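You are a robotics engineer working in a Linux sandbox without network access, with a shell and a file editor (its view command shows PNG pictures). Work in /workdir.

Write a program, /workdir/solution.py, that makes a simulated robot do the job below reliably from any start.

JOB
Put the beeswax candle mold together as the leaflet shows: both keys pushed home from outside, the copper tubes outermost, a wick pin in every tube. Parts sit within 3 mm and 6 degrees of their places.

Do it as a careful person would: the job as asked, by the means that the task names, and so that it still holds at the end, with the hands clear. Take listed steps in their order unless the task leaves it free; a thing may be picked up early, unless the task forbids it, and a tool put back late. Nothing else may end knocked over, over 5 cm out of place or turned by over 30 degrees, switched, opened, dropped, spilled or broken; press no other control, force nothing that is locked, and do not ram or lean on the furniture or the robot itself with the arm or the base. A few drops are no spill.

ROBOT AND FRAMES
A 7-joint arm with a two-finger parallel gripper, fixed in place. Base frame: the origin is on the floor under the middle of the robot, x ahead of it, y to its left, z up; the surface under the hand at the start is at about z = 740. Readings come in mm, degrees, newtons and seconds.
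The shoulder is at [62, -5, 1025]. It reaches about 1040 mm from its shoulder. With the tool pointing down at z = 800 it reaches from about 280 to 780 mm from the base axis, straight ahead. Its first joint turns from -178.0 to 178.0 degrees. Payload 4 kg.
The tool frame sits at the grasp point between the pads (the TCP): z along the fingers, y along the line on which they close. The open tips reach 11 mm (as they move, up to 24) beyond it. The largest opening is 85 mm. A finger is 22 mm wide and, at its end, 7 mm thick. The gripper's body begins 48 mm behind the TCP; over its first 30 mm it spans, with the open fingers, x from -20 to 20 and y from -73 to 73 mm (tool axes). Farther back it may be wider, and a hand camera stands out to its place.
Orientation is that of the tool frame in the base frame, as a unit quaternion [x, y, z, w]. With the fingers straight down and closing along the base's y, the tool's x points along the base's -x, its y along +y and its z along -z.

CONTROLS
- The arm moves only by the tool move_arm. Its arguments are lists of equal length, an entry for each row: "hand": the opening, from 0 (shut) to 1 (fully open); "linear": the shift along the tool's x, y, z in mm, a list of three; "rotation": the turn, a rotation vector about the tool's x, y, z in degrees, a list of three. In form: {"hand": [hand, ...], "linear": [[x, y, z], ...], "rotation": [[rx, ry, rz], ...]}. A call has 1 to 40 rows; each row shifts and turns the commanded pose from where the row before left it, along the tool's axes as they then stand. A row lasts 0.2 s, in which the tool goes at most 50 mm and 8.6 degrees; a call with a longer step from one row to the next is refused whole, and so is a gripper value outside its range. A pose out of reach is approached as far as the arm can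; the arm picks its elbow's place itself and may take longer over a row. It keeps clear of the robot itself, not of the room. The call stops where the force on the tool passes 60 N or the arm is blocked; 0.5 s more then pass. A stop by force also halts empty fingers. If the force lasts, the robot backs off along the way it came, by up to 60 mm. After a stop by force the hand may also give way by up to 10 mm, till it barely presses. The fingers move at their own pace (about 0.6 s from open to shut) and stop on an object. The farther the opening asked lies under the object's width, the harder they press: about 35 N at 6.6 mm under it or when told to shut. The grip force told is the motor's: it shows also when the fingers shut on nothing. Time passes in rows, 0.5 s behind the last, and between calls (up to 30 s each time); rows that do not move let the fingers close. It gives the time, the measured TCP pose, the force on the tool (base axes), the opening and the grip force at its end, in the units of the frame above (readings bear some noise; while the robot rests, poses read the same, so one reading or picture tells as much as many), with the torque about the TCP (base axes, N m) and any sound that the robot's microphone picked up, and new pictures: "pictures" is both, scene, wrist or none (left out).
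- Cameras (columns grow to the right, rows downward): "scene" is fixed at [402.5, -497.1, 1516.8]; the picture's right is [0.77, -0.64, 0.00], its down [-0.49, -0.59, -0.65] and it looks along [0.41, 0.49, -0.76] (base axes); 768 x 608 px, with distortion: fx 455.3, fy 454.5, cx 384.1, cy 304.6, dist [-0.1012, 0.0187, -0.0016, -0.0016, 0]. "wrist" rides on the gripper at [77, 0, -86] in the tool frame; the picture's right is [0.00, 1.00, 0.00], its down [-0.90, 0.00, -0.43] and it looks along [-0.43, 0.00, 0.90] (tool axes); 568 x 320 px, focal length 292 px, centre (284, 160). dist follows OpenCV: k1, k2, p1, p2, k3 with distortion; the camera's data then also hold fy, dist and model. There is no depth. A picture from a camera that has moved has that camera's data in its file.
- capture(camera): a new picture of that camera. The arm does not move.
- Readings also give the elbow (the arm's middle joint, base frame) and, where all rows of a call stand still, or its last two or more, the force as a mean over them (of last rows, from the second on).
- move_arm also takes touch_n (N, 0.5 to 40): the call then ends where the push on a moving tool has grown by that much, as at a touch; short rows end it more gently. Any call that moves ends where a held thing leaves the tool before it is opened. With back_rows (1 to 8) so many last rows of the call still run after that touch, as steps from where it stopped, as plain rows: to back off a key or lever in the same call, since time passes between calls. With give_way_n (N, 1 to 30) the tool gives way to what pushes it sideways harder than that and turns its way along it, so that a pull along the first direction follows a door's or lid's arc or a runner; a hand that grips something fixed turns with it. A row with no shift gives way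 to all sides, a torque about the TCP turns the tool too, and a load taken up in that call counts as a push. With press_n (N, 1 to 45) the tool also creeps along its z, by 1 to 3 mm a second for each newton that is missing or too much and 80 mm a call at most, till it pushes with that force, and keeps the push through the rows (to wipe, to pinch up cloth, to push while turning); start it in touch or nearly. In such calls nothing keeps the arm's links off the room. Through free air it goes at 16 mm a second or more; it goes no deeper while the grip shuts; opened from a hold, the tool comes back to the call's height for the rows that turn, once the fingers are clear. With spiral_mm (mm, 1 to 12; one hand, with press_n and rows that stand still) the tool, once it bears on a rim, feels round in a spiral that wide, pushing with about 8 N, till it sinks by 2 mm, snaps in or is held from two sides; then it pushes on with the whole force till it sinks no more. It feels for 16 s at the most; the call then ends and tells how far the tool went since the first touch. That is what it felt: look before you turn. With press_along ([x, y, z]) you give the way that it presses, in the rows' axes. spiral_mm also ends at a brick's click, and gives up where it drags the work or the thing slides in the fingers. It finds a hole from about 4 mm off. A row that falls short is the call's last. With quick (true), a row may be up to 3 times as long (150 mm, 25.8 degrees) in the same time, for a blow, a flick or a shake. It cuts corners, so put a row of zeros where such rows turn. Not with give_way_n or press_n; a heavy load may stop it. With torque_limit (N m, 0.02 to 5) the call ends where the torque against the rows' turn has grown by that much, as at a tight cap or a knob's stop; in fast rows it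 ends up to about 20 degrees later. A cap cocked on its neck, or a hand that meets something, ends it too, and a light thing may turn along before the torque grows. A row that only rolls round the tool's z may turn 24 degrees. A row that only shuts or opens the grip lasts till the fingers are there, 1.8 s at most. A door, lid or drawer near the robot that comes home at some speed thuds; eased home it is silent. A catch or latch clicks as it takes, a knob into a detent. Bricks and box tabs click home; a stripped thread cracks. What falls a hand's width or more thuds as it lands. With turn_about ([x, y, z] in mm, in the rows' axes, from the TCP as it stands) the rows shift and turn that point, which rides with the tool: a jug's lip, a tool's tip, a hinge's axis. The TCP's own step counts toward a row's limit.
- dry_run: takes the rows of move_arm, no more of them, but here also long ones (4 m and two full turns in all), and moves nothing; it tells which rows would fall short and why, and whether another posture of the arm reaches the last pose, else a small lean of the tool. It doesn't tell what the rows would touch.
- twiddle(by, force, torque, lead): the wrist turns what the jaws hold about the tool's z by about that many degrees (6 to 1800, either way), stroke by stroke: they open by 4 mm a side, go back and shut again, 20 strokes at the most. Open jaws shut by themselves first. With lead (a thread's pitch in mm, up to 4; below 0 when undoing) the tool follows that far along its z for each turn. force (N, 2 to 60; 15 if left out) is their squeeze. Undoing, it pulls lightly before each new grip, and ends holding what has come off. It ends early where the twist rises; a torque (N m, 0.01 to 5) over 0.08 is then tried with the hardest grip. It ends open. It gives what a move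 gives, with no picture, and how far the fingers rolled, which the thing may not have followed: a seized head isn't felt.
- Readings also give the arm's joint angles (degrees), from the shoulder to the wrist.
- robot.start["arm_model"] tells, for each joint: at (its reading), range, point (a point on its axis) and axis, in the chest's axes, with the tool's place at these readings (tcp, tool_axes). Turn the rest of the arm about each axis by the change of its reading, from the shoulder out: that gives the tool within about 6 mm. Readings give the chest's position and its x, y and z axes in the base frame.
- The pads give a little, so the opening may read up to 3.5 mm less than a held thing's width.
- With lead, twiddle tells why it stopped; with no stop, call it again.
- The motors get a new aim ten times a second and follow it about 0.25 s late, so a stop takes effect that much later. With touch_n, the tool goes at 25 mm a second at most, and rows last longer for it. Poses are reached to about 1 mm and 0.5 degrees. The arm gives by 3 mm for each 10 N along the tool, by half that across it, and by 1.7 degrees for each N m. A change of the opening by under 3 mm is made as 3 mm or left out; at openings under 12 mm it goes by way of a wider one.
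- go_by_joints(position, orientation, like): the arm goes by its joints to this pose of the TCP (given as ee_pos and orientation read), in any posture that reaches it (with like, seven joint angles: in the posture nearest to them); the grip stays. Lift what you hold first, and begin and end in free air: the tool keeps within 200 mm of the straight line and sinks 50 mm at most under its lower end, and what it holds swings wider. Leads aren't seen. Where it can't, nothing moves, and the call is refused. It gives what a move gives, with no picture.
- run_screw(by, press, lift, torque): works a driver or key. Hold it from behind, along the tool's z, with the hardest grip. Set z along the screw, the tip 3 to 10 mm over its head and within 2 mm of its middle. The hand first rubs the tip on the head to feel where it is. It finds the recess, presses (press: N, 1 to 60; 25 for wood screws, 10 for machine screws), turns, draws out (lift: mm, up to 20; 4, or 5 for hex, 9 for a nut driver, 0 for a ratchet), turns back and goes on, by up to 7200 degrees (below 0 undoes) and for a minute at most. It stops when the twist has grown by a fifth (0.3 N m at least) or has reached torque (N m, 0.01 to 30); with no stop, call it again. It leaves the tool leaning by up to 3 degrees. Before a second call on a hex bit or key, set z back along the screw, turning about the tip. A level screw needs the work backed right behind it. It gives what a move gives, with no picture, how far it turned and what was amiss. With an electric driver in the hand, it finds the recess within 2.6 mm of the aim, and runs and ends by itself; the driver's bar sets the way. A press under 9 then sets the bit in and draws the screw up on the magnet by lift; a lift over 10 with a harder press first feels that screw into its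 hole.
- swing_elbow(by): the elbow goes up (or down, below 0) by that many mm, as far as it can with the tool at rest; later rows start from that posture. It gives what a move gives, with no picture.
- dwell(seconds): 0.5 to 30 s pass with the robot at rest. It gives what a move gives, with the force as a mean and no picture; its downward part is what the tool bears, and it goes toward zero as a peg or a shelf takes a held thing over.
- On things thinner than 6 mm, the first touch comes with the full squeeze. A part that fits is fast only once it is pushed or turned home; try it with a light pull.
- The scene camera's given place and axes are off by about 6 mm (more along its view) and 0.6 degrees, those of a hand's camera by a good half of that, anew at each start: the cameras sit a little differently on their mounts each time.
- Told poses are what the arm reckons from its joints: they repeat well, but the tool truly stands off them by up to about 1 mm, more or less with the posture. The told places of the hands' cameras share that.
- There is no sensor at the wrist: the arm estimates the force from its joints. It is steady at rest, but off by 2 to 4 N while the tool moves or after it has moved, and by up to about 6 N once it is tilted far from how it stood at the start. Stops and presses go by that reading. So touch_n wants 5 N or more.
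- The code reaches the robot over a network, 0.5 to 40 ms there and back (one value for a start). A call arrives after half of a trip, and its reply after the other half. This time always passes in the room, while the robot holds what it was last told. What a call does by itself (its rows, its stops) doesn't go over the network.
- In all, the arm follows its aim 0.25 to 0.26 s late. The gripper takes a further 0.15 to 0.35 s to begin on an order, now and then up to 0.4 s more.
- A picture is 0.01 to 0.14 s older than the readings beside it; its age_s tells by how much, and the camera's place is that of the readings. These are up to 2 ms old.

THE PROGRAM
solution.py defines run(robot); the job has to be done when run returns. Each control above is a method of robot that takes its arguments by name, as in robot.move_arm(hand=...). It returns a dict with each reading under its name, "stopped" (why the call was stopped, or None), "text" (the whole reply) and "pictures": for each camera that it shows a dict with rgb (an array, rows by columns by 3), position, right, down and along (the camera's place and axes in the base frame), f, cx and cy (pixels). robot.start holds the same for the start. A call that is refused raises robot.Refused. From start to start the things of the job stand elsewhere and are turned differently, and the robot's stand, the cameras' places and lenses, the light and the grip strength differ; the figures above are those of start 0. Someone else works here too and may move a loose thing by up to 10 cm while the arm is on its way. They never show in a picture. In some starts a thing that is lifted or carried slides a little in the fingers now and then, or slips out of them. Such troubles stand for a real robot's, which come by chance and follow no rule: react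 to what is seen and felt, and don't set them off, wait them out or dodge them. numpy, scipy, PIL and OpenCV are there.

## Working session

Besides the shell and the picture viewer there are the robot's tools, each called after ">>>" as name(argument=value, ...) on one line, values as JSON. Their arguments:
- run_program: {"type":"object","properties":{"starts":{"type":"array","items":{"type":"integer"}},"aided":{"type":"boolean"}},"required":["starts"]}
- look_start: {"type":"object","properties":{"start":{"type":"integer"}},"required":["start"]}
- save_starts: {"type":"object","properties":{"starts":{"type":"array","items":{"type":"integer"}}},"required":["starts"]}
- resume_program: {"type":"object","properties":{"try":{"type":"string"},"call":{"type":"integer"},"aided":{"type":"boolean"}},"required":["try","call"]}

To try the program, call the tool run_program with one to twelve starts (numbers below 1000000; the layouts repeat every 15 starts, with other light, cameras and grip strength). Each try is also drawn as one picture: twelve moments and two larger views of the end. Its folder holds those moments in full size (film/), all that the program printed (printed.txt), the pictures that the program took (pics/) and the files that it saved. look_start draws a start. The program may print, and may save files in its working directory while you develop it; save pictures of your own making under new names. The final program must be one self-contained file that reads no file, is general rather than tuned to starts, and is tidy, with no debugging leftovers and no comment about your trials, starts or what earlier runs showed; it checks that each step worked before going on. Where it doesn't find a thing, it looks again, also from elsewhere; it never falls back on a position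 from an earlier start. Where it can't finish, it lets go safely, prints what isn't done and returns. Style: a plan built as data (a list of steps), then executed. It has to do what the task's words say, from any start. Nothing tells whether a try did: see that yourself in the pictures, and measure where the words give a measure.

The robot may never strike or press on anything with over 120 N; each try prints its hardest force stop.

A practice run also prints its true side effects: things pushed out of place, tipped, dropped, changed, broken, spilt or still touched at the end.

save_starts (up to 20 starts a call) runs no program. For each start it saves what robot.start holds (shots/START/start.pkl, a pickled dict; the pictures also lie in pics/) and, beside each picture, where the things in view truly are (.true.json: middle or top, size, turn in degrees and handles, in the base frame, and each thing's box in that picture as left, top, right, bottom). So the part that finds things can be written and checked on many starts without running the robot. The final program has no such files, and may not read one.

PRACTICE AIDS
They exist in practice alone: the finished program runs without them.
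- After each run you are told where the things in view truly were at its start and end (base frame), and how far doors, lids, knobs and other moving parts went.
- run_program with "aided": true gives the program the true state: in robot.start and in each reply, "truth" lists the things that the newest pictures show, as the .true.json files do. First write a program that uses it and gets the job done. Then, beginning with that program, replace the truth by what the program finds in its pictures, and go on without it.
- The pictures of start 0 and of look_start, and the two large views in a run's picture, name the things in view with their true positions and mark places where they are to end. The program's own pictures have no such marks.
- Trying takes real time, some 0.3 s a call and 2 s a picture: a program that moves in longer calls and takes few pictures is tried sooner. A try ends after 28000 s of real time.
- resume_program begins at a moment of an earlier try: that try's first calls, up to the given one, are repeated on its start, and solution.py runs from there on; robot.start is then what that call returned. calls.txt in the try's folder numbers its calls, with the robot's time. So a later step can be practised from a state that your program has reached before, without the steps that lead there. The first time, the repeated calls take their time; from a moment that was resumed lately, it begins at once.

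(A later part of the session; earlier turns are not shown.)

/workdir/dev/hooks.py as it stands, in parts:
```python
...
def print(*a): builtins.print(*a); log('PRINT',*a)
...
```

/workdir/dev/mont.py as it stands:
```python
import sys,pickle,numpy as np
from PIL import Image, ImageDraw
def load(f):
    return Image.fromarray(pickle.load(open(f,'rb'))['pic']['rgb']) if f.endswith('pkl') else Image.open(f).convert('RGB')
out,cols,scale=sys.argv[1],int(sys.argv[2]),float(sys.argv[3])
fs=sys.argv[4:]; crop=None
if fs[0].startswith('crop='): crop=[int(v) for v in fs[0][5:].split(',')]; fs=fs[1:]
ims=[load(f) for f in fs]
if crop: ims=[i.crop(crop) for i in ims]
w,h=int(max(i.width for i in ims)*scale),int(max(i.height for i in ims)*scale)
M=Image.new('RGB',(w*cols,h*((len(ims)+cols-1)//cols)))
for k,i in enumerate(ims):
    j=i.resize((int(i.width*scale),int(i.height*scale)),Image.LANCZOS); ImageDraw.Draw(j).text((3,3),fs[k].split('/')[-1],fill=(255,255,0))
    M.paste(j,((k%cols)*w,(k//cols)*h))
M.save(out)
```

```bash
cd /workdir; cat src/70_job.py; cat dev/hooks.py
```

```text
# ---------------------------------------------------------------- the job

@dataclass(eq=False)
class Step:
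    """A stage of the leaflet, within which the order is free, and the method of Job that does the step. For a part
    also its kind, its pose relative to the base, where it enters (in its own axes) and how early it may be let go."""
    stage: int
    name: str
    action: str
    kind: str = None
    local: np.ndarray = None
    entry: np.ndarray = None
    early: float = 0.0


PLAN = [
    Step(1, "survey of the table", "explore"),
    Step(2, "sealing strip", "assemble", "strip", pose((0, 0, 12)), 20 * Z, 3),
    *[Step(3, f"end {i + 1}", "assemble", "end", pose((x, 0, 61.5)), 28 * Z, 6) for i, x in enumerate((-END_X, END_X))],
    Step(4, "top", "assemble", "top", pose((0, 0, 93.5)), 50 * Z, 4),
    *[Step(5, f"key {i + 1}", "assemble", "key", spin(Z, a) @ pose((END_X + 5, 0, 110.7)), 32 * X, 8)
      for i, a in enumerate((180, 0))],
    Step(5, "check of the keys", "inspect"),
    *[Step(6, f"tube {i + 1}", "assemble", "copper" if i in (0, 5) else "pewter", pose((x, 0, 60.5)), 104 * Z, 9)
      for i, x in enumerate(TUBE_X)],
    *[Step(7, f"wick pin {i + 1}", "assemble", "pin", pose((x, 0, 82.5)), 97 * Z, 6) for i, x in enumerate(TUBE_X)],
    Step(7, "last check", "inspect"),
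]

ROUNDS = 4
ATTEMPTS = 10
KEY_SPAN = (-12.0, 24.0)  # from the tenon's inner face to the back of a key that is home
PARK_STANCES = {"key": [UPRIGHT, turn(Y, 90)], "end": [turn(Y, 90)], "pewter": [turn(Y, 86.5)], "copper": [turn(Y, 86.5)],
                "pin": [STANCES["pin"][1]]}


class Job(Hand):
    """Decides what to do next for a step, until its part is seen to sit in its place."""

    def __init__(self, robot):
        super().__init__(robot)
        self.done, self.misses = {}, Counter()

    def place_of(self, step):
        return Place(self.one("base"), step.local, step.entry, step.early)

    def berth(self, thing, place=None, grain=15):
        return Berth(self.planner, thing, place or resting(thing.pose), grain)

    def choose(self, kind, place):
        """The handiest of the loose parts of a kind, or None."""
        def loose():
            return [thing for thing in self.things if thing.kind == kind and thing.place is None]

        if not loose():
            self.survey()
        if not loose():
            return None
        things = sorted(loose(), key=lambda thing: (angle(thing.pose[:3, 2], Z) // 10, np.linalg.norm(thing.pose[:2, 3])))
        near = (thing for thing in things if apart(kind, thing.pose, place.pose) < 25)
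        direct = (thing for thing in things if best_grasp(self.berth(thing), self.berth(thing, place)))
        return next(itertools.chain(near, direct, (thing for thing in things if best_grasp(self.berth(thing))), things))

    def stopovers(self, thing):
        """Places where a part can be set down for a new grip: its homes, then free spots on the table."""
        bodies = self.bodies(thing)
        for home in self.homes(thing.kind) if thing.kind != "pin" else []:
            if clearance(thing.shape, home.pose, self.bodies(thing, home.carrier), -FAR)[0] > 3:
                yield home
        for spot in self.planner.free_spots(thing, self.table_top):
            for stance, yaw in itertools.product(PARK_STANCES.get(thing.kind, [UPRIGHT]), (180, 135, 225, 90, 270, 45, 315, 0)):
                R = turn(Z, heading(spot) + yaw) @ stance
                T = pose(spot - thing.shape.lowest(pose(R=R)) * Z, R)
                if clearance(thing.shape, T, bodies, -FAR)[0] > 10 and self.table_top.distance(apply(T, thing.shape.corners)).max() < -15:
                    yield Place(None, T, 20 * R[2], 2)

    def plan(self, thing, place):
        """A grasp that takes the part to its place, or else to a stopover from which it gets there, or None."""
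        fallback = None
        for grain in (15, 5):
            source, goal = self.berth(thing, None, grain), self.berth(thing, place, grain)
            if not best_grasp(source):
                continue
            direct = best_grasp(source, goal)
            if direct:
                return direct
            for stopover in self.stopovers(thing):
                first = best_grasp(source, self.berth(thing, stopover, grain))
                if first and best_grasp(self.berth(thing, resting(stopover.pose)), self.berth(thing, place)):
                    return first
                fallback = fallback or first
        return fallback

    def set_aside(self):
        """Puts the held part down wherever that is safe."""
        stopover = next((place for place in self.stopovers(self.held) if self.dock_at(place)), None)
        try:
            if stopover:
                return self.put(stopover)
        except Trouble:
            self.check_grip()
        spot = self.planner.free_spots(self.held, self.table_top)[0]
        T = self.arm.aim @ self.hold
        above = shifted(self.arm.aim, (spot - T[:3, 3]) * (1, 1, 0) + max(0, TABLE + TALLEST - self.held.shape.lowest(T)) * Z)
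        self.go(self.planner.within_reach(above))
        drop = TABLE - 5 - self.held.shape.lowest(self.arm.aim @ self.hold)
        self.arm.move(shifted(self.arm.aim, drop * Z), step=6, touch_n=TOUCH)
        self.held.astray = True
        self.release(self.arm.width + 14, self.arm.tool @ self.hold)

    def in_slot(self, thing, place):
        """Whether the part is a key whose shank has entered its tenon."""
        return thing.kind == "key" and thing.shape.distance(apply(inv(thing.pose) @ place.pose, (0, 0, -4.5))) < 0

    def push_home(self, key, place):
        """Drives a key in with one finger behind its head and the other behind the tenon."""
        span = np.ptp(KEY_SPAN)
        astride = max((place.pose @ pose((np.mean(KEY_SPAN), 0, 3.5 + tip_reach(span)), pointing(-Z, yaw)) for yaw in (90, -90)),
                      key=self.arm.kinematics.room)
        self.arm.grip(span + 20)
        view = self.go(shifted(astride, 30 * Z))
        score, T = self.study(key, [view], [place.pose @ pose(out * X) for out in range(0, 24, 4)], stiffness((3, 3, 0.3), 2))
        if not seen_enough(key.kind, 1.3 * score):
            raise Trouble("the key is not to be seen in its slot")
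        out = max(0, (inv(place.pose) @ T)[0, 3])
        tool = shifted(astride, out / 2 * unit(place.way))
        self.arm.opening = span + out + 17
        self.arm.move(shifted(tool, 30 * Z), settle=2)
        if self.arm.move(tool, step=6, settle=1, touch_n=TOUCH):
            raise Trouble("the fingers met something on their way to the key")
        self.arm.grip(span - 10)
        if abs(self.arm.width - span) > 2:
            raise Trouble("the key did not go home")
        key.pose = place.pose
        self.arm.grip(span + 20)
        self.back_off()

    def sits(self, thing, place, views):
        """Whether the pictures show a part in its place; it then belongs to the mold.
        The first checks of a part ask for more than the job does."""
        goal = min((place.pose @ twist for twist in equivalents(thing.kind, place.pose, 15)),
                   key=lambda T: angle(T[:3, 0], thing.pose[:3, 0]))
        score, thing.pose = self.study(thing, views, [shifted(goal, unit(place.way) * by) for by in (0, 5, 11)])
        error = difference(thing.pose, goal)
        tilt = angle(thing.pose[:3, 2], goal[:3, 2]) if thing.kind in ROUND else np.degrees(np.linalg.norm(error[3:]))
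        self.verdict = score, error[:3].round(1), round(tilt, 1), round(np.degrees(error[5]), 1)
        limit = 2.4 if self.misses[thing] < 3 else 3.0
        thing.place = None
        if seen_enough(thing.kind, score) and np.linalg.norm(error[:3] / (1, 1, 1.25)) < limit and tilt < 2 * limit:
            thing.place, thing.pose = inv(place.carrier.pose) @ goal, goal
        self.misses[thing] += thing.place is None
        return thing.place is not None

    def seated(self, thing, place):
        """Looks at a part that is about at its place, having pushed it home if it is a key."""
        if self.in_slot(thing, place):
            self.push_home(thing, place)
        if apart(thing.kind, thing.pose, place.pose) > 5:
            return False
        views = self.close_looks(thing)
        self.check_mold(views)
        return self.sits(thing, place, views)

    def advance(self, thing, place):
        """Takes a part to its place, or else to where it is easier to take. False if there is no way to."""
        grasp = self.plan(thing, place)
        if not grasp:
            push = best_push(self.planner, thing, self.table_top)
            if push:
                self.shove(thing, *push)
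            return bool(push)
        self.pick(thing, grasp)
        self.deliver(place, grasp.place)
        return True

    def deliver(self, *places):
        place = next((place for place in places if self.dock_at(place)), None)
        if place:
            self.put(place)
        else:
            self.set_aside()

    def assemble(self, step):
        """Brings a part to its place. After a trouble it tries the place once more, and then a new grip."""
        place, thing, troubles = self.place_of(step), None, 0
        if self.held:
            self.set_aside()
        for _ in range(ATTEMPTS):
            try:
                if self.held and troubles % 2:
                    self.deliver(place)
                elif self.held:
                    self.set_aside()
                else:
                    if troubles == 4:
                        troubles += 1
                        self.survey()
                    thing = thing if thing in self.things else self.choose(step.kind, place)
                    if not thing:
                        print(f"{step.name}: no {step.kind} is in sight")
                        break
                    self.locate(thing)
                    if not self.in_slot(thing, place) and not self.advance(thing, place):
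                        print(f"{step.name}: the {step.kind} cannot be grasped where it is")
                        break
                if self.seated(thing, place):
                    self.done[step] = thing
                    break
            except Trouble as trouble:
                print(f"{step.name}: {trouble}")
                troubles += 1
                self.recover()

    def recover(self):
        try:
            self.check_grip()
        except Trouble as trouble:
            print(trouble)
        if not self.held:
            self.arm.grip(max(self.arm.opening, self.arm.width + 10))
        self.back_off()
        self.straighten()

    def explore(self, step):
        self.survey()
        self.done[step] = None

    def inspect(self, check):
        """Looks the mold over, and reopens the steps whose parts are not seen in place even from close by."""
        earlier = PLAN[:PLAN.index(check)]
        if self.left(earlier):
            return
        views = self.look_round(self.one("top"), 260, (0, 90, 180, 270))
        self.check_mold(views)
        for step in earlier:
            if step.kind in ("key", *ROUND):
                thing, place = self.done[step], self.place_of(step)
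                if not (self.sits(thing, place, views) or self.sits(thing, place, self.close_looks(thing))):
                    print(f"{step.name}: not in its place any more")
                    del self.done[step]
        if not self.left(earlier):
            self.done[check] = None

    def left(self, steps):
        return [step for step in steps if step not in self.done]

    def execute(self, plan):
        """Works through the stages, going over the open steps a few times; stops at a stage that stays unfinished."""
        for stage in sorted({step.stage for step in plan}):
            due = [step for step in plan if step.stage <= stage]
            for step in ROUNDS * due:
                try:
                    if step not in self.done:
                        getattr(self, step.action)(step)
                except Trouble as trouble:
                    print(f"{step.name}: {trouble}")
            if self.left(due):
                return

    def withdraw(self):
        """Lets go of whatever is held and lifts the hand clear."""
        try:
            if self.held:
                self.set_aside()
            self.rise()
        except Trouble as trouble:
            print(trouble)


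def run(robot):
    job = Job(robot)
    job.execute(PLAN)
    job.withdraw()
    left = [step.name for step in job.left(PLAN)]
    print("Not done: " + ", ".join(left) if left else "The mold is assembled.")


# ---- dev hooks
import time,pickle,builtins,traceback,os
np.set_printoptions(precision=1,suppress=True,linewidth=200)
_T0=time.time(); _J=[None]; _N=[0]
def log(*a):
    j=_J[0]; pre=f'[{_N[0]:3d} {j.arm.reply["t"]:4.0f} {time.time()-_T0:4.0f} {time.process_time():3.0f}]' if j else ''
    with open('log.txt','a') as f: builtins.print(pre,*a,file=f)
def print(*a): builtins.print(*a); log('PRINT',*a)
def dd(A,B,R=np.eye(3)): d=difference(A,B); return f'{R.T@d[:3]} {np.degrees(R.T@d[3:])}'
def _overlay(v,bodies,name):
    im=cv2.resize(v.rgb,None,fx=2,fy=2,interpolation=cv2.INTER_CUBIC)
    for k,(sh,T) in enumerate(bodies):
        for u in (v.edges(sh,T,v.cover([b for j,b in enumerate(bodies) if j!=k]))[1]+.5)*2-.5: cv2.circle(im,(int(round(u[0])),int(round(u[1]))),1,(0,255,255),-1)
    cv2.imwrite(f'o{_N[0]:03d}_{name}.jpg',im[...,::-1])
def _wrap(cls,name,after=None,before=None):
    f=getattr(cls,name)
    def g(self,*a,**k):
        pre=before(self,*a,**k) if before else None
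        r=f(self,*a,**k)
        if after: after(self,r,pre,*a,**k)
        return r
    setattr(cls,name,g)
def _read(self,r,pre,reply):
    if reply is not self.robot.start: _N[0]+=1
    t=reply.get('text','')
    if reply.get('stopped') or 'out of reach' in t or 'sound' in t.lower():
        log('   reply',reply.get('stopped'),'|',' '.join(l for l in t.split('\n') if 'out of reach' in l or 'sound' in l.lower())[:160],'F',self.force,'w',self.width)
_wrap(Arm,'read',_read)
_wrap(Bench,'__init__',lambda self,r,p,*a:_J.__setitem__(0,self))
def _state(self,name): pickle.dump((self.mount,[(t.kind,t.pose,t.place) for t in self.things],self.table_top.corners),open(f's{_N[0]:03d}_{name}.pkl','wb'))
_wrap(Bench,'survey',lambda self,*a:(log('survey',dd(self.mount[0],np.eye(4)),{k:sum(t.kind==k for t in self.things) for k in INVENTORY if sum(t.kind==k for t in self.things)!=INVENTORY[k]}),_state(self,'survey')))
_wrap(Hand,'locate',lambda self,r,pre,th,*a,**k:log('locate',th.kind,th.pose[:3,3],'up',(100*th.pose[:3,2]).round(),'moved',round(float(apart(th.kind,th.pose,pre)),1),'q',round(self.score,2)),lambda self,th,*a,**k:th.pose)
_wrap(Hand,'study',lambda self,r,pre,th,*a,**k:log('  study',th.kind,round(r[0],2),dd(r[1],th.pose)))
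_wrap(Job,'sits',lambda self,r,pre,th,*a:log('SEATED' if r else 'NOT SEATED',th.kind,round(self.verdict[0],2),*self.verdict[1:]))
def _ch(self,r,pre,view): log('  hold',[int(100*q) for q in self.scores],dd(self.hold,pre),'w',self.arm.width); _overlay(view,[self.held.body]+[t.body for t in self.mold if t.kind in('base','top','end')],'hold')
_wrap(Hand,'check_hold',_ch,lambda self,v:self.hold)
_wrap(Bench,'fit_mold',lambda self,r,pre,*a,**k:log('  mold',round(r,2),dd(self.one('base').pose,pre,pre[:3,:3])),lambda self,*a,**k:self.one('base').pose)
def _pk(self,th,g):
    a=th.pose@g.take.twist@inv(g.hold); K=self.arm.kinematics
    log(f'pick {th.kind} cost {g.cost:.1f} at {g.pinch.centre} w{g.pinch.width} tilt {angle(a[:3,2],-Z):.0f} open {g.take.opening:.0f} room {K.room(a):.0f} to',g.place.carrier and g.place.carrier.kind,g.place.pose[:3,3])
def _pt(self,pl):
    d=self.dock_at(pl); a=pl.pose@d.twist@inv(self.hold); K=self.arm.kinematics
    log(f'put cost {d.cost:.1f} tilt {angle(a[:3,2],-Z):.0f} open {d.opening:.0f} early {d.early} room {K.room(a):.0f} on',pl.carrier and pl.carrier.kind)
_wrap(Hand,'put',None,_pt)
_wrap(Job,'push_home',lambda self,*a:log('  squeezed'))
_wrap(Hand,'shove',None,lambda self,th,tool,shift:log('SHOVE',th.kind,th.pose[:3,3],shift,tool[:3,2]))
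_wrap(Job,'set_aside',None,lambda self:log('SET ASIDE'))
_wrap(Hand,'after_insert',lambda self,r,pre,short,inward,goal:log('  insert short',round(short,1),'F',self.arm.force,dd(self.arm.tool,goal,goal[:3,:3])))
_wrap(Hand,'pick',None,_pk)
_wrap(Bench,'straighten',None,lambda self:self.arm.wound and log('WOUND',self.arm.reply['joint angles']))
_wrap(Job,'inspect',None,lambda self,step:log('=====',step.name))
_wrap(Hand,'check_rod',lambda self,r,pre:(log('  ROD',dd(self.hold,pre)),_overlay(self.view,[(self.held.shape,self.view.tool@self.hold)],'rod')),lambda self:self.hold)
_wrap(Job,'assemble',None,lambda self,step:(log('=====',step.name),_state(self,step.name.replace(' ',''))))
if os.path.exists('/workdir/dev/resume.txt'):
    _sv=Bench.survey
    def _resumed(self):
        Bench.survey=_sv; m,th,area=pickle.load(open(open('/workdir/dev/resume.txt').read().strip(),'rb'))
        self.mount[0]=m[0]; self.things[:]=[Thing(*t) for t in th]; self.table_top=Solid(area); self.picture()
        for s in list(PLAN):
            for t in self.things:
                if t.place is not None and t.kind==s.kind and np.linalg.norm((t.place-s.local)[:3,3])<4: t.place[:3,3]=s.local[:3,3]; self.done[s]=t
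        self.move_mold(self.one('base').pose)
        if any(s.stage>5 for s in self.done): self.done[[s for s in PLAN if s.action=='inspect'][0]]=None
    Bench.survey=_resumed
```

```bash
cd /workdir; grep -n "=====" runs/018_start65/log.txt | tail -12; awk '/===== wick pin 5/{f=1} f' runs/018_start65/log.txt | grep -v "study\|  mold" | head -90 | cut -c1-230
```

```text
261:[303 1073 2203 227] ===== wick pin 2
276:[317 1114 2259 229] ===== wick pin 3
290:[330 1156 2315 231] ===== wick pin 4
304:[343 1194 2366 233] ===== wick pin 5
356:[443 1568 2834 309] ===== wick pin 6
418:[565 2055 3452 494] ===== last check
419:[565 2055 3452 494] ===== wick pin 6
480:[702 2573 4093 665] ===== last check
481:[702 2573 4093 665] ===== wick pin 6
543:[824 3050 4665 845] ===== last check
544:[824 3050 4665 845] ===== wick pin 6
606:[944 3532 5308 1034] ===== last check
[343 1194 2366 233] ===== wick pin 5
[345 1201 2374 234] locate pin [597.7 -94.9 803.3] up [  0.  -0. 100.] moved 5.3 q 0.56
[345 1201 2374 234] pick pin cost 0.2 at (0, 0, 45) w14.8 tilt 0 open 35 room 44 to base [475.7 216.1 834.5]
[350 1214 2389 235]   hold [17] [ 0.  -0.4  0. ] [0.4 0.  0. ] w 14.8
[350 1214 2389 235] put cost 0.2 tilt 0 open 35 early 0 room 40 on base
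[351 1219 2398 235]   hold [12] [0.  0.2 0. ] [-0.1 -0.   0. ] w 14.8
[352 1223 2406 235]    reply stopped in row 12: the force on the tool passed its limit at 83 N (the readings are from after the stop); the commanded pose is now the measured one |  F [-1.3 -0.2 -0.4] w 15.2
[352 1223 2406 235] PRINT wick pin 5: the arm stopped on its way: stopped in row 12: the force on the tool passed its limit at 83 N (the readings are from after the stop); the commanded pose is now the measured one
[353 1224 2412 235] put cost 0.2 tilt 0 open 35 early 0 room 40 on base
[354 1228 2418 235]   hold [6] [-0.  -0.3 -0. ] [ 0.3  0.  -0. ] w 14.8
[355 1232 2426 235]    reply stopped in row 14: the force on the tool passed its limit at 76 N (the readings are from after the stop); the commanded pose is now the measured one |  F [ 0.1 -0.4  2.5] w 14.8
[355 1232 2426 235] PRINT wick pin 5: the arm stopped on its way: stopped in row 14: the force on the tool passed its limit at 76 N (the readings are from after the stop); the commanded pose is now the measured one
[356 1233 2429 235] SET ASIDE
[367 1274 2481 239] locate pin [ 572.4 -338.4  754.5] up [-82.  56. -16.] moved 186.7 q 0.65
[367 1274 2500 256] pick pin cost 0.8 at (0, 0, 45) w14.8 tilt 6 open 35 room 46 to None [ 460.  -280.   754.5]
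[371 1306 2527 256] PRINT wick pin 5: the fingers did not close on the pin
[375 1314 2537 257] locate pin [ 573.2 -338.7  754.1] up [-82.  56. -16.] moved 0.8 q 0.61
[375 1314 2554 273] pick pin cost 0.8 at (0, 0, 45) w14.8 tilt 6 open 35 room 46 to None [ 460.  -280.   754.5]
[380 1343 2576 273] PRINT wick pin 5: the fingers did not close on the pin
[403 1423 2661 284]    reply None | out of reach, approached as far as the arm can: row 18 (row 18: joint 1 at its end (1 is at the shoulder); short by 18.0 mm and 1.0 degrees) F [-0.1 -0.8  0.3] w 29.6
[403 1423 2661 284] PRINT wick pin 5: the arm stopped on its way: fell short
[405 1426 2664 284] WOUND [175.4, -59.7, 88.1, 68.6, 53.0, 86.0, -26.6]
[406 1427 2665 284]    reply None | out of reach, approached as far as the arm can: row 1 (row 1: joint 1 at its end (1 is at the shoulder); short by 30.0 mm and 1.0 degrees) F [0.3 1.1 0.8] w 39.6
[430 1514 2767 307] survey [ 1.9 -0.4 -6.5] [0.3 0.  0.2] {}
[432 1535 2786 308] locate pin [ 599.8 -165.5  803.9] up [  0.   0. 100.] moved 0.4 q 0.56
[432 1535 2786 308] pick pin cost 0.2 at (0, 0, 45) w14.8 tilt 0 open 35 room 46 to base [472.7 216.8 834.5]
[437 1550 2803 308]   hold [14] [ 0.  -0.5  0. ] [0.5 0.  0. ] w 14.8
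[437 1550 2803 309] put cost 0.2 tilt 0 open 35 early 0 room 40 on base
[438 1555 2811 309]   hold [10] [ 0. -0.  0.] [ 0. -0. -0.] w 14.8
[439 1560 2820 309]   insert short 0.9 F [-0.3 -1.4  5.7] [ 0.3  1.2 -0.9] [-0.2  0.1 -0.1]
[443 1568 2834 309] SEATED pin 0.56 [1.2 0.2 1.7] 0.0 -0.3
[443 1568 2834 309] ===== wick pin 6
[445 1576 2844 310] locate pin [ 572.2 -338.4  755.7] up [-82.  55. -16.] moved 1.7 q 0.54
[445 1576 2859 326] pick pin cost 0.8 at (0, 0, 45) w14.8 tilt 6 open 35 room 46 to None [ 460.  -280.   754.5]
[449 1603 2882 326] PRINT wick pin 6: the fingers did not close on the pin
[453 1611 2890 327] locate pin [ 572.8 -338.3  754.1] up [-82.  56. -15.] moved 2.6 q 0.61
[453 1611 2907 344] pick pin cost 0.8 at (0, 0, 45) w14.8 tilt 6 open 35 room 47 to None [ 460.  -280.   754.5]
[458 1639 2933 344] PRINT wick pin 6: the fingers did not close on the pin
[462 1647 2942 345] locate pin [ 573.3 -338.3  754.5] up [-82.  56. -16.] moved 0.8 q 0.62
[462 1647 2960 362] pick pin cost 0.8 at (0, 0, 45) w14.8 tilt 6 open 35 room 46 to None [ 460.  -280.   754.5]
[467 1677 2985 362] PRINT wick pin 6: the fingers did not close on the pin
[471 1684 2994 363] locate pin [ 573.  -338.7  754.7] up [-82.  56. -15.] moved 0.7 q 0.61
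[471 1684 3011 380] pick pin cost 0.8 at (0, 0, 45) w14.8 tilt 6 open 35 room 47 to None [ 460.  -280.   754.5]
[475 1711 3033 380] PRINT wick pin 6: the fingers did not close on the pin
[498 1790 3119 391]    reply None | out of reach, approached as far as the arm can: row 18 (row 18: joint 1 at its end (1 is at the shoulder); short by 17.0 mm and 1.0 degrees) F [0.4 0.9 0.4] w 30.0
[498 1790 3119 391] PRINT wick pin 6: the arm stopped on its way: fell short
[500 1793 3122 391] WOUND [175.6, -54.2, 98.0, 68.6, 43.6, 80.9, -21.2]
[501 1794 3123 391]    reply None | out of reach, approached as far as the arm can: row 1 (row 1: joint 1 at its end (1 is at the shoulder); short by 30.0 mm and 1.0 degrees) F [0.  0.7 0.2] w 40.0
[525 1878 3222 413] survey [ 2.2 -0.1 -6.8] [0.3 0.  0.2] {}
[527 1899 3240 414] locate pin [ 572.5 -338.6  755.2] up [-82.  56. -16.] moved 1.6 q 0.58
[527 1899 3255 430] pick pin cost 0.8 at (0, 0, 45) w14.8 tilt 6 open 35 room 46 to None [ 460.  -280.   754.5]
[531 1925 3277 430] PRINT wick pin 6: the fingers did not close on the pin
[535 1932 3286 431] locate pin [ 572.7 -339.1  754.2] up [-81.  56. -16.] moved 1.5 q 0.64
[535 1932 3301 446] pick pin cost 0.8 at (0, 0, 45) w14.8 tilt 6 open 35 room 46 to None [ 460.  -280.   754.5]
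[539 1956 3320 446] PRINT wick pin 6: the fingers did not close on the pin
[543 1964 3329 446] locate pin [ 572.8 -338.8  754.4] up [-81.  56. -16.] moved 0.8 q 0.63
[543 1964 3344 461] pick pin cost 0.8 at (0, 0, 45) w14.8 tilt 6 open 35 room 46 to None [ 460.  -280.   754.5]
[547 1988 3361 461] PRINT wick pin 6: the fingers did not close on the pin
[551 1996 3370 462] locate pin [ 572.6 -338.7  754.6] up [-82.  56. -15.] moved 0.9 q 0.62
[551 1996 3386 478] pick pin cost 0.8 at (0, 0, 45) w14.8 tilt 6 open 35 room 47 to None [ 460.  -280.   754.5]
[555 2021 3406 479] PRINT wick pin 6: the fingers did not close on the pin
[559 2029 3415 479] locate pin [ 573.1 -338.3  754. ] up [-81.  56. -16.] moved 1.2 q 0.63
[559 2029 3429 494] pick pin cost 0.8 at (0, 0, 45) w14.8 tilt 6 open 35 room 46 to None [ 460.  -280.   754.5]
[563 2052 3449 494] PRINT wick pin 6: the fingers did not close on the pin
[565 2055 3452 494] ===== last check
[565 2055 3452 494] ===== wick pin 6
[567 2060 3458 495] locate pin [ 573.2 -337.8  754.8] up [-81.  56. -18.] moved 2.0 q 0.59
[567 2060 3472 510] pick pin cost 0.8 at (0, 0, 45) w14.8 tilt 5 open 35 room 44 to None [ 460.  -280.   754.5]
[571 2084 3492 510] PRINT wick pin 6: the fingers did not close on the pin
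[575 2092 3500 511] locate pin [ 573.5 -337.5  754.2] up [-81.  56. -15.] moved 2.4 q 0.6
[575 2092 3515 526] pick pin cost 0.8 at (0, 0, 45) w14.8 tilt 6 open 35 room 47 to None [ 460.  -280.   754.5]
[579 2116 3535 526] PRINT wick pin 6: the fingers did not close on the pin
[583 2124 3544 527] locate pin [ 573.9 -336.7  754.8] up [-81.  56. -15.] moved 0.9 q 0.58
[583 2124 3560 543] pick pin cost 0.8 at (0, 0, 45) w14.8 tilt 6 open 35 room 47 to None [ 460.  -280.   754.5]
[587 2149 3581 543] PRINT wick pin 6: the fingers did not close on the pin
[591 2156 3589 544] locate pin [ 573.8 -336.8  754.2] up [-81.  56. -15.] moved 0.8 q 0.6
[591 2156 3605 560] pick pin cost 0.8 at (0, 0, 45) w14.8 tilt 6 open 35 room 47 to None [ 460.  -280.   754.5]
[595 2181 3625 560] PRINT wick pin 6: the fingers did not close on the pin
[618 2259 3703 569]    reply None | out of reach, approached as far as the arm can: row 18 (row 18: joint 1 at its end (1 is at the shoulder); short by 18.0 mm and 1.0 degrees) F [0.4 0.1 1.1] w 30.0
[618 2259 3703 569] PRINT wick pin 6: the arm stopped on its way: fell short
[620 2262 3706 569] WOUND [175.5, -56.7, 94.3, 68.6, 47.5, 82.8, -23.8]
[621 2263 3707 569]    reply None | out of reach, approached as far as the arm can: row 1 (row 1: joint 1 at its end (1 is at the shoulder); short by 31.0 mm and 0.0 degrees) F [-0.2 -0.3  1. ] w 40.0
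[643 2340 3790 579]    reply None | out of reach, approached as far as the arm can: row 18 (row 18: joint 1 at its end (1 is at the shoulder); short by 18.0 mm and 1.0 degrees) F [ 0.9 -0.1  0.4] w 40.0
[643 2340 3790 579] PRINT wick pin 6: the arm stopped on its way: fell short
[645 2343 3793 579] WOUND [175.4, -54.6, 97.3, 69.0, 44.4, 81.1, -22.4]
[646 2344 3794 579]    reply None | out of reach, approached as far as the arm can: row 1 (row 1: joint 1 at its end (1 is at the shoulder); short by 30.0 mm and 1.0 degrees) F [0.4 1.2 0.7] w 50.0
[670 2428 3896 599] survey [ 2.1 -0.1 -6.5] [0.3 0.  0.2] {}
[672 2448 3913 600] locate pin [ 573.9 -337.6  754.9] up [-81.  56. -16.] moved 2.5 q 0.58
[672 2448 3927 614] pick pin cost 0.8 at (0, 0, 45) w14.8 tilt 6 open 35 room 46 to None [ 460.  -280.   754.5]
[676 2472 3949 614] PRINT wick pin 6: the fingers did not close on the pin
```

```bash
cd /workdir; grep -v "study\|  mold\|  hold" runs/018_start70/log.txt | awk '/===== tube 1/{f=1} f' | head -110 | cut -c1-210
```

```text
[156  460 1382 123] ===== tube 1
[158  469 1390 123] locate copper [ 431.9 -285.6  801.6] up [  0.  -0. 100.] moved 1.0 q 0.76
[158  469 1390 124] pick copper cost 0.3 at (0, 0, 47) w28.4 tilt 0 open 48 room 36 to base [508.1  56.8 812.5]
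[163  481 1404 124] put cost 0.3 tilt 0 open 48 early 0 room 36 on base
[165  492 1418 125]   insert short 0.6 F [-1.3 -0.3  1.1] [ 0.6  0.  -0.6] [ 0.   0.2 -0.3]
[169  502 1428 125] SEATED copper 0.68 [ 1.  -0.4  0.5] 0.1 0.6
[169  502 1428 125] ===== tube 2
[171  511 1438 127] locate pewter [ 433.  -355.3  802. ] up [ -0.  -0. 100.] moved 1.5 q 0.67
[171  511 1439 127] pick pewter cost 0.3 at (0, 0, 47) w28.4 tilt 0 open 48 room 41 to base [529.1  33.2 812.5]
[176  524 1454 128] put cost 0.3 tilt 0 open 48 early 0 room 38 on base
[178  535 1471 128]   insert short 0.4 F [-0.9 -1.   3.3] [-1.1 -0.6 -0.4] [ 0.2  0.1 -0.2]
[182  545 1484 129] SEATED pewter 0.76 [0.1 0.4 0.3] 0.1 0.0
[182  545 1484 129] ===== tube 3
[184  552 1491 129] locate pewter [ 497.7 -354.8  801.8] up [ -0.  -0. 100.] moved 1.1 q 0.73
[184  552 1491 129] pick pewter cost 0.3 at (0, 0, 47) w28.4 tilt 0 open 48 room 47 to base [550.1   9.  812.5]
[189  564 1505 130] put cost 0.3 tilt 0 open 48 early 4.5 room 39 on base
[192  577 1524 130]   insert short -1.3 F [-0.5 -0.7 -1.3] [-0.1  0.5  1.3] [0.1 0.1 0.2]
[196  587 1535 131] SEATED pewter 0.76 [ 0.8 -0.6  0.2] 0.1 0.3
[196  587 1535 131] ===== tube 4
[198  596 1545 132] locate pewter [ 429.8 -429.   751.2] up [ 73. -68.   6.] moved 1.3 q 0.79
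[198  596 1546 133] pick pewter cost 8.2 at (0, 0, 47) w28.4 tilt 12 open 48 room 30 to base [571.5 -15.1 812.5]
[203  609 1560 134] put cost 7.4 tilt 75 open 48 early 4.5 room 21 on base
[205  623 1584 134]   insert short -1.1 F [ 0.3 -0.2  0.9] [-1.  -0.5  0.3] [ 0.  -0.2 -0. ]
[207  626 1598 134] PRINT tube 4: move_arm was refused: row 8 steps farther than a row can; nothing moved
[209  630 1602 134] PRINT tube 4: move_arm was refused: row 8 steps farther than a row can; nothing moved
[211  633 1606 135] PRINT tube 4: move_arm was refused: row 8 steps farther than a row can; nothing moved
[213  636 1610 135] PRINT tube 4: move_arm was refused: row 8 steps farther than a row can; nothing moved
[237  721 1732 167] survey [ 2.7 -0.9  2. ] [ 0.1 -0.1 -0.3] {}
[242  769 1781 175] PRINT tube 4: the pewter is not where it was
[247  792 1804 179] locate pewter [ 699.4 -342.1  751.1] up [   6. -100.    6.] moved 1.1 q 0.88
[247  792 1870 232] PRINT tube 4: the pewter cannot be grasped where it is
[247  792 1870 232] ===== tube 5
[249  831 1907 237] locate pewter [ 699.8 -341.6  751.6] up [   6. -100.    6.] moved 0.9 q 0.79
[249  831 1971 290] PRINT tube 5: the pewter cannot be grasped where it is
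[249  831 1971 290] ===== tube 6
[251  866 2001 291] locate copper [ 607.9 -447.6  750.7] up [98. 16.  7.] moved 2.6 q 0.81
[251  866 2005 295] pick copper cost 1.1 at (0, 0, 47) w28.4 tilt 19 open 48 room 40 to None [ 460.  -100.   751.7]
[256  881 2019 295]    reply stopped in row 5: the held thing left the tool; the commanded pose is now the measured one |  F [ 0.4 -1.   1.3] w 18.4
[256  881 2019 295] PRINT tube 6: the copper slipped out of the fingers
[263  908 2048 298] locate copper [ 609.2 -450.1  750.7] up [99. 12.  6.] moved 81.2 q 0.72
[263  908 2049 299] pick copper cost 10.4 at (0, 0, 0) w20.4 tilt 19 open 27 room 23 to rack [ 432.9 -355.6  801.7]
[268  923 2065 300] put cost 6.9 tilt 75 open 40 early 0 room 19 on rack
[270  933 2082 300]    reply stopped in row 10: the force on the tool changed by as much as was asked; the commanded pose now lies on the row's line, as far along as the tool got |  F [-1.1  0.   1.1] w 19.2
[270  933 2082 300]   insert short 3.0 F [-1.1  0.   1.1] [ 3.   0.5 -0.4] [ 0.   0.3 -0.2]
[275  944 2094 300] locate copper [ 434.6 -354.7  802. ] up [ -1.  -0. 100.] moved 2.3 q 0.77
[275  944 2094 300] pick copper cost 0.3 at (0, 0, 47) w28.4 tilt 0 open 48 room 41 to base [613.8 -62.9 812.5]
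[280  957 2109 301] put cost 0.3 tilt 0 open 48 early 4.5 room 47 on base
[282  967 2126 301]   insert short -2.1 F [ 0.8  0.9 -2. ] [-0.8  0.1  2.1] [-0.1 -0.2  0.1]
[287  979 2140 302] SEATED copper 0.63 [-0.2 -0.3  0.5] 0.5 -0.2
[287  979 2140 302] ===== tube 4
[289  996 2161 306] locate pewter [ 699.6 -341.9  751.7] up [   6. -100.    6.] moved 0.4 q 0.77
[289  996 2218 357] PRINT tube 4: the pewter cannot be grasped where it is
[289  996 2218 357] ===== tube 5
[291 1033 2255 361] locate pewter [ 699.6 -341.5  751.4] up [   6. -100.    6.] moved 0.5 q 0.78
[291 1033 2307 413] PRINT tube 5: the pewter cannot be grasped where it is
[291 1033 2307 413] ===== tube 4
[293 1073 2346 417] locate pewter [ 699.7 -341.9  751.3] up [   6. -100.    6.] moved 0.4 q 0.84
[293 1073 2395 466] PRINT tube 4: the pewter cannot be grasped where it is
[293 1073 2395 466] ===== tube 5
[295 1112 2431 470] locate pewter [ 699.7 -342.1  751.5] up [   6. -100.    6.] moved 0.3 q 0.83
[295 1112 2480 519] PRINT tube 5: the pewter cannot be grasped where it is
[295 1112 2480 519] ===== tube 4
[297 1150 2516 523] locate pewter [ 699.7 -341.6  751.2] up [   6. -100.    6.] moved 0.5 q 0.81
[297 1150 2568 573] PRINT tube 4: the pewter cannot be grasped where it is
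[297 1150 2568 573] ===== tube 5
[299 1188 2602 578] locate pewter [ 699.7 -341.7  751.7] up [   6. -100.    6.] moved 0.5 q 0.81
[299 1188 2654 629] PRINT tube 5: the pewter cannot be grasped where it is
[300 1221 2681 629] PRINT Not done: tube 4, tube 5, wick pin 1, wick pin 2, wick pin 3, wick pin 4, wick pin 5, wick pin 6, last check
```

```bash
cd /workdir; ls runs/018_start70 | grep -v "^o\|^s[0-9]"; grep -v "study\|  mold\|  hold" runs/018_start70/log.txt | awk '/===== tube 1/{exit} 1' | cut -c1-200; cat dev/lib.py
```

```text
calls.txt
film
film.png
log.txt
pics
printed.txt
solution.py
[ 22   81  942  98] survey [ 3.2 -0.7  1.8] [ 0.1 -0.2 -0.3] {}
[ 22   81  942  98] ===== sealing strip
[ 24   88  952  99] locate strip [575.9 326.8 757.5] up [  0.   2. 100.] moved 1.2 q 0.72
[ 24   88  953 100] pick strip cost 0.7 at (0, 0, 4) w30 tilt 1 open 50 room 44 to base [560.5  -2.8 764. ]
[ 26   96  960 100] PRINT sealing strip: the strip has moved
[ 30  106  972 102] locate strip [568.1 350.3 757.9] up [ -0.  -0. 100.] moved 25.2 q 0.57
[ 30  106  973 103] pick strip cost 0.8 at (0, 0, 4) w30 tilt 0 open 42 room 43 to base [560.5  -2.8 764. ]
[ 36  125  989 103] put cost 0.4 tilt 1 open 50 early 3 room 27 on base
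[ 39  137 1007 103]   insert short -0.1 F [ 0.  -0.3  0.6] [ 0.6 -0.2  0.1] [ 0.1 -0.3  0. ]
[ 43  147 1018 104] NOT SEATED strip 0.53 [ 0.3 -1.2  3.4] 3.3 -0.0
[ 45  153 1025 105] locate strip [538.8  20.  769.6] up [  4.  -4. 100.] moved 32.2 q 0.71
[ 45  153 1026 106] pick strip cost 0.6 at (0, 0, 4) w30 tilt 3 open 50 room 30 to base [559.9  -2.7 764. ]
[ 50  166 1039 106] put cost 0.4 tilt 2 open 50 early 3 room 27 on base
[ 54  179 1062 106]   insert short 0.8 F [-2.3  1.6  4.1] [-0.3 -0.3 -0.8] [0.2 0.1 0. ]
[ 58  189 1073 107] SEATED strip 0.74 [ 0.6 -0.3 -0.5] 0.4 -0.3
[ 58  189 1073 107] ===== end 1
[ 60  196 1079 107] locate end [530.1 263.3 815.9] up [ -0.   0. 100.] moved 1.0 q 0.79
[ 60  196 1079 107] pick end cost 0.1 at (0, 0, 48) w14 tilt 0 open 34 room 45 to base [481.4  85.9 813.5]
[ 65  208 1092 108] PRINT end 1: the end slipped out of the fingers
[ 72  232 1118 112] locate end [530.8 262.6 815.9] up [ -0.  -0. 100.] moved 69.7 q 0.74
[ 72  232 1118 112] pick end cost 0.1 at (0, 0, 48) w14 tilt 0 open 34 room 44 to base [481.4  85.9 813.5]
[ 77  244 1130 112] put cost 0.1 tilt 0 open 34 early 0 room 34 on base
[ 79  249 1140 112]   insert short 0.8 F [-0.8 -0.6  2.9] [ 0.4  0.1 -0.8] [ 0.2  0.2 -0.1]
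[ 83  257 1151 112] SEATED end 0.71 [0.1 0.3 0.1] 0.1 -0.0
[ 83  257 1151 112] ===== end 2
[ 85  264 1157 113] locate end [630.7 262.4 815.8] up [ -0.  -0. 100.] moved 0.7 q 0.77
[ 85  264 1157 113] pick end cost 0.2 at (0, 0, 48) w14 tilt 0 open 34 room 40 to base [638.6 -91.2 813.5]
[ 90  275 1168 113] put cost 0.1 tilt 0 open 34 early 0 room 46 on base
[ 92  282 1181 113]   insert short 0.1 F [-2.6  0.3 -0.9] [-0.2 -0.4 -0.1] [-0.1 -0.1  0.1]
[ 96  290 1190 114] SEATED end 0.67 [-0.4 -0.1  0.3] 0.2 -0.2
[ 96  290 1190 114] ===== top
[ 98  299 1199 115] locate top [549.  419.1 763.8] up [ -0.   0. 100.] moved 0.5 q 0.92
[ 98  299 1200 115] pick top cost 0.2 at (0, 0, 0) w56 tilt 0 open 76 room 48 to base [560.7  -2.7 845.5]
[103  313 1213 116] put cost 0.1 tilt 0 open 76 early 0 room 38 on base
[106  327 1235 116]   insert short 0.2 F [-2.4 -0.1  1.2] [ 0.3  0.2 -0.2] [ 0.3  0.  -0.2]
[110  337 1246 117] SEATED top 0.84 [ 0.3 -0.1 -0. ] 0.5 0.3
[110  337 1246 117] ===== key 1
[112  344 1253 117] locate key [390.5 310.  757.8] up [  0.   0. 100.] moved 0.8 q 0.81
[112  344 1253 117] pick key cost 0.8 at (16.5, 0, 0) w18 tilt 0 open 38 room 21 to base [479.   89.5 862.7]
[117  358 1265 118] put cost 0.3 tilt 1 open 38 early 0 room 33 on base
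[120  370 1281 118]   insert short -0.5 F [-1.   0.   0.5] [0.5 0.1 0.5] [ 0.1  0.1 -0.1]
[129  391 1305 118]   squeezed
[131  397 1310 119] SEATED key 0.78 [ 0.5 -0.4  0.7] 1.0 0.1
[131  397 1310 119] ===== key 2
[133  403 1317 120] locate key [559.8 187.1 749.7] up [ -2.  -1. 100.] moved 1.1 q 0.69
[133  403 1317 120] pick key cost 1.4 at (16.5, 0, 0) w18 tilt 1 open 38 room 27 to base [642.6 -94.8 862.7]
[138  414 1328 121] put cost 0.4 tilt 1 open 38 early 0 room 29 on base
[141  424 1342 121]   insert short -0.7 F [-0.7 -3.7  2.4] [ 0.6 -0.2 -0.9] [-0.   0.1 -0.2]
[150  444 1365 121]   squeezed
[152  449 1370 122] SEATED key 0.77 [ 0.1 -0.4  0.3] 0.4 0.1
[152  449 1370 122] ===== check of the keys
[156  460 1381 122] SEATED key 0.8 [-1.1  1.3  0.1] 0.2 -0.0
[156  460 1382 123] SEATED key 0.83 [0.1 0.  0.4] 0.4 0.2
import glob,pickle,sys,time,os
from PIL import Image
for _f in sorted(glob.glob('/workdir/src/*.py')): exec(compile(open(_f).read(),_f,'exec'))
np.set_printoptions(precision=2,suppress=True,linewidth=170)
def sv(s): return pickle.load(open(sorted(glob.glob(f'/workdir/runs/*_start{s}/survey.pkl'))[-1],'rb'))
def mkview(r,mount,cam='wrist'):
    return View(r['pictures'][cam],pose(r['ee_pos'],Rotation.from_quat(r['orientation']).as_matrix()),r['width'],mount)
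def save(ims,f='/workdir/v/a.png',cols=2):
    h=max(i.shape[0] for i in ims);w=max(i.shape[1] for i in ims); M=np.zeros((h*((len(ims)+cols-1)//cols),w*cols,3),np.uint8)
    for k,i in enumerate(ims): M[k//cols*h:k//cols*h+i.shape[0],k%cols*w:k%cols*w+i.shape[1]]=i
    Image.fromarray(M).save(f)
def overlay(v,bodies,scale=2,crop=None,fingers=False,free=False):
    im=cv2.resize(v.rgb,None,fx=scale,fy=scale,interpolation=cv2.INTER_CUBIC)
    for k,(sh,T) in enumerate(bodies):
        cov=np.full(v.rgb.shape[:2],FAR) if free else v.cover([b for j,b in enumerate(bodies) if j!=k])
        for u in (v.edges(sh,T,cov)[1]+.5)*scale-.5:
            if np.abs(u).max()<5000: cv2.circle(im,(int(round(u[0])),int(round(u[1]))),1 if scale>1.6 else 0,(0,255,255),-1)
    if fingers:
        m=cv2.resize((v.render([(finger_shape(round(v.width)),v.tool)])<FAR).astype(np.uint8),None,fx=scale,fy=scale)
        im[cv2.morphologyEx(m,cv2.MORPH_GRADIENT,np.ones((2,2)))>0]=(255,0,255)
    if crop is not None: im=im[int(crop[1]*scale):int(crop[3]*scale),int(crop[0]*scale):int(crop[2]*scale)]
    return im
GOOD=[15,16,19,20,21,22,23,24,25,26,27,28,29]
KIND={'mold base':'base','sealing strip':'strip','mold end':'end','mold top':'top','locking key':'key','pewter tube':'pewter','copper tube':'copper','wick pin':'pin'}
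def truths(replies):
    out=[]
    for r in replies:
        for t in r.get('truth') or []:
            if t['name'] in KIND and not any(o['name']==t['name'] and np.linalg.norm(np.subtract(o['centre'],t['centre']))<8 for o in out): out.append(t)
    return out
def true_bodies(tr):
    """rough poses from truth lists: [(kind,T,exact)]"""
    out=[]
    for t in tr:
        k=KIND[t['name']]; T=flat(*t['centre'],t['yaw']); out.append((k,T,t['tilt']))
    e=[T for k,T,_ in out if k=='end']
    if len(e)==2:
        yaw=heading(e[0][:3,0])+90; c=(e[0][:3,3]+e[1][:3,3])/2-turn(Z,yaw)@[45,-72,0]; out.append(('tray',flat(c[0],c[1],740,yaw),0))
    p=np.array([T[:3,3] for k,T,_ in out if k=='pin'])
    if len(p)>=4:
        p=p[np.argsort(p[:,0])]; near=p[:3]; near=near[np.argsort(near[:,1])]; yaw=heading(near[2]-near[0])-90
        c=near.mean(0)-turn(Z,yaw)@[40,0,0]; out.append(('rack',flat(c[0],c[1],740,yaw),0))
    return out
class Fake:
    def __init__(s,d): s.start=d[0]
def state(f):
    B=Job(Fake(sv(39))); m,th,area=pickle.load(open(f,'rb')); B.mount[0]=m[0]; B.things[:]=[Thing(*t) for t in th]; B.table_top=Solid(area); return B
import json
CAM=pose((77,0,-86),Rotation.from_matrix(np.column_stack([(0,1,0),(-.903,0,-.43),(-.43,0,.903)])).as_matrix())
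def picview(f,mount,width=30):
    j=json.load(open(f[:-3]+'json')); j['rgb']=np.array(Image.open(f).convert('RGB')); v=View(j,np.eye(4),width,mount); v.tool=v.told@inv(CAM); return v
```

View /workdir/runs/018_start70/film.png

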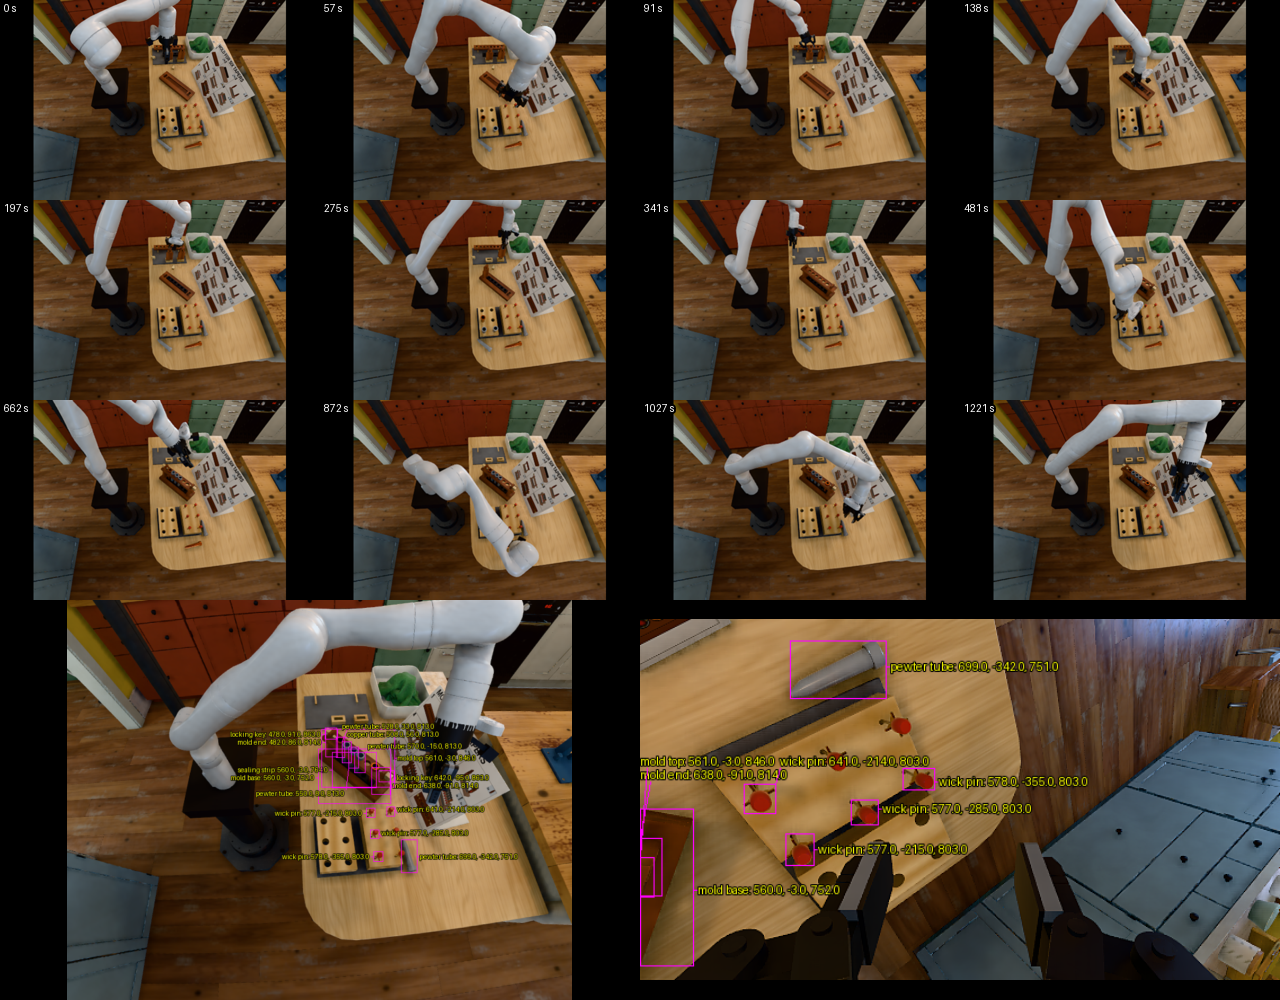

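```bash
cd /workdir; ls runs/018_start70/film; sed -n '150,215p' runs/018_start70/calls.txt | cut -c1-160; cat runs/018_start70/printed.txt | head -20
```

```text
00_0s.png
01_57s.png
02_91s.png
03_138s.png
04_197s.png
05_275s.png
06_341s.png
07_481s.png
08_662s.png
09_872s.png
10_1027s.png
11_1221s.png
150 444.1 s move_arm
151 446.0 s move_arm
152 448.6 s move_arm
153 451.4 s move_arm
154 454.2 s move_arm
155 457.2 s move_arm
156 460.2 s move_arm
157 465.0 s move_arm
158 468.6 s move_arm
159 470.4 s move_arm
160 474.9 s move_arm
161 477.8 s move_arm
162 479.0 s move_arm
163 481.4 s move_arm
164 486.5 s move_arm
165 491.7 s move_arm
166 493.0 s move_arm
167 494.5 s move_arm
168 499.2 s move_arm
169 502.3 s move_arm
170 507.1 s move_arm
171 510.6 s move_arm
172 513.2 s move_arm
173 517.8 s move_arm
174 520.6 s move_arm
175 522.1 s move_arm
176 524.4 s move_arm
177 530.0 s move_arm
178 535.2 s move_arm
179 536.6 s move_arm
180 538.1 s move_arm
181 542.1 s move_arm
182 545.2 s move_arm
183 549.5 s move_arm
184 552.4 s move_arm
185 553.7 s move_arm
186 557.8 s move_arm
187 560.7 s move_arm
188 562.0 s move_arm
189 564.3 s move_arm
190 567.1 s swing_elbow
191 572.0 s move_arm
192 577.1 s move_arm
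193 578.4 s move_arm
194 579.9 s move_arm
195 584.1 s move_arm
196 587.2 s move_arm
197 593.2 s move_arm
198 596.1 s move_arm
199 598.7 s move_arm
200 602.9 s move_arm
201 605.6 s move_arm
202 607.1 s move_arm
203 608.9 s move_arm
204 618.0 s move_arm
205 623.2 s move_arm
206 624.9 s move_arm
207 626.4 s move_arm
208 628.1 s move_arm
209 629.8 s move_arm
210 631.5 s move_arm
211 633.0 s move_arm
212 634.8 s move_arm
213 636.3 s move_arm
214 638.0 s move_arm
215 639.5 s move_arm
sealing strip: the strip has moved
end 1: the end slipped out of the fingers
tube 4: move_arm was refused: row 8 steps farther than a row can; nothing moved
tube 4: move_arm was refused: row 8 steps farther than a row can; nothing moved
tube 4: move_arm was refused: row 8 steps farther than a row can; nothing moved
tube 4: move_arm was refused: row 8 steps farther than a row can; nothing moved
tube 4: the pewter is not where it was
tube 4: the pewter cannot be grasped where it is
tube 5: the pewter cannot be grasped where it is
tube 6: the copper slipped out of the fingers
tube 4: the pewter cannot be grasped where it is
tube 5: the pewter cannot be grasped where it is
tube 4: the pewter cannot be grasped where it is
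tube 5: the pewter cannot be grasped where it is
tube 4: the pewter cannot be grasped where it is
tube 5: the pewter cannot be grasped where it is
Not done: tube 4, tube 5, wick pin 1, wick pin 2, wick pin 3, wick pin 4, wick pin 5, wick pin 6, last check
```

```bash
cd /workdir; ls shots | head -40; python - <<'E'
import json,glob
for s in range(0,30):
    for f in glob.glob(f'shots/{s}/pics/*scene*.true.json')+glob.glob(f'shots/{s}/*scene*.true.json'):
        j=json.load(open(f)); j=j if isinstance(j,list) else j.get('things',j)
        print(s,[(t['name'].split()[0][:3]+t['name'].split()[-1][:3],[round(x) for x in t['centre']],t.get('tilt')) for t in j if t.get('tilt',0)>10])
E
python dev/mont.py v/a.png 2 1.6 crop=250,200,640,560 runs/018_start70/film/00_0s.png runs/018_start70/film/08_662s.png
```

```text
0
1
10
11
12
13
14
2
3
4
5
6
7
8
9
0 [('pewtub', [472, -28, 751], 86)]
1 [('pewtub', [465, 59, 751], 87), ('pewtub', [759, -184, 751], 87)]
2 [('pewtub', [381, -159, 751], 87), ('pewtub', [731, -198, 751], 87)]
3 [('lockey', [382, 465, 758], 22), ('pewtub', [618, -3, 751], 87)]
4 [('lockey', [374, 427, 758], 26), ('pewtub', [512, -226, 751], 87)]
5 [('pewtub', [457, 60, 751], 87), ('pewtub', [679, -130, 751], 87), ('pewtub', [357, -219, 751], 87)]
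6 [('pewtub', [582, -386, 751], 87)]
7 [('lockey', [537, 411, 754], 13), ('lockey', [381, 424, 756], 22), ('moltop', [469, 671, 756], 21), ('pewtub', [331, -30, 751], 87), ('pewtub', [694, -171, 751], 87), ('pewtub', [646, -142, 751], 87)]
8 [('pewtub', [455, -48, 751], 87), ('pewtub', [722, -262, 751], 87)]
9 [('pewtub', [479, -160, 751], 87), ('pewtub', [790, -349, 751], 87), ('pewtub', [613, -344, 799], 24)]
10 [('pewtub', [429, -429, 751], 87), ('pewtub', [699, -342, 751], 87)]
11 [('pewtub', [345, -34, 751], 87), ('pewtub', [677, -265, 751], 87)]
12 [('pewtub', [463, -387, 751], 87), ('pewtub', [756, -308, 751], 86)]
13 [('pewtub', [433, -185, 751], 87), ('pewtub', [525, -402, 750], 89)]
14 [('pewtub', [428, -15, 751], 87), ('pewtub', [538, -106, 759], 87)]
```

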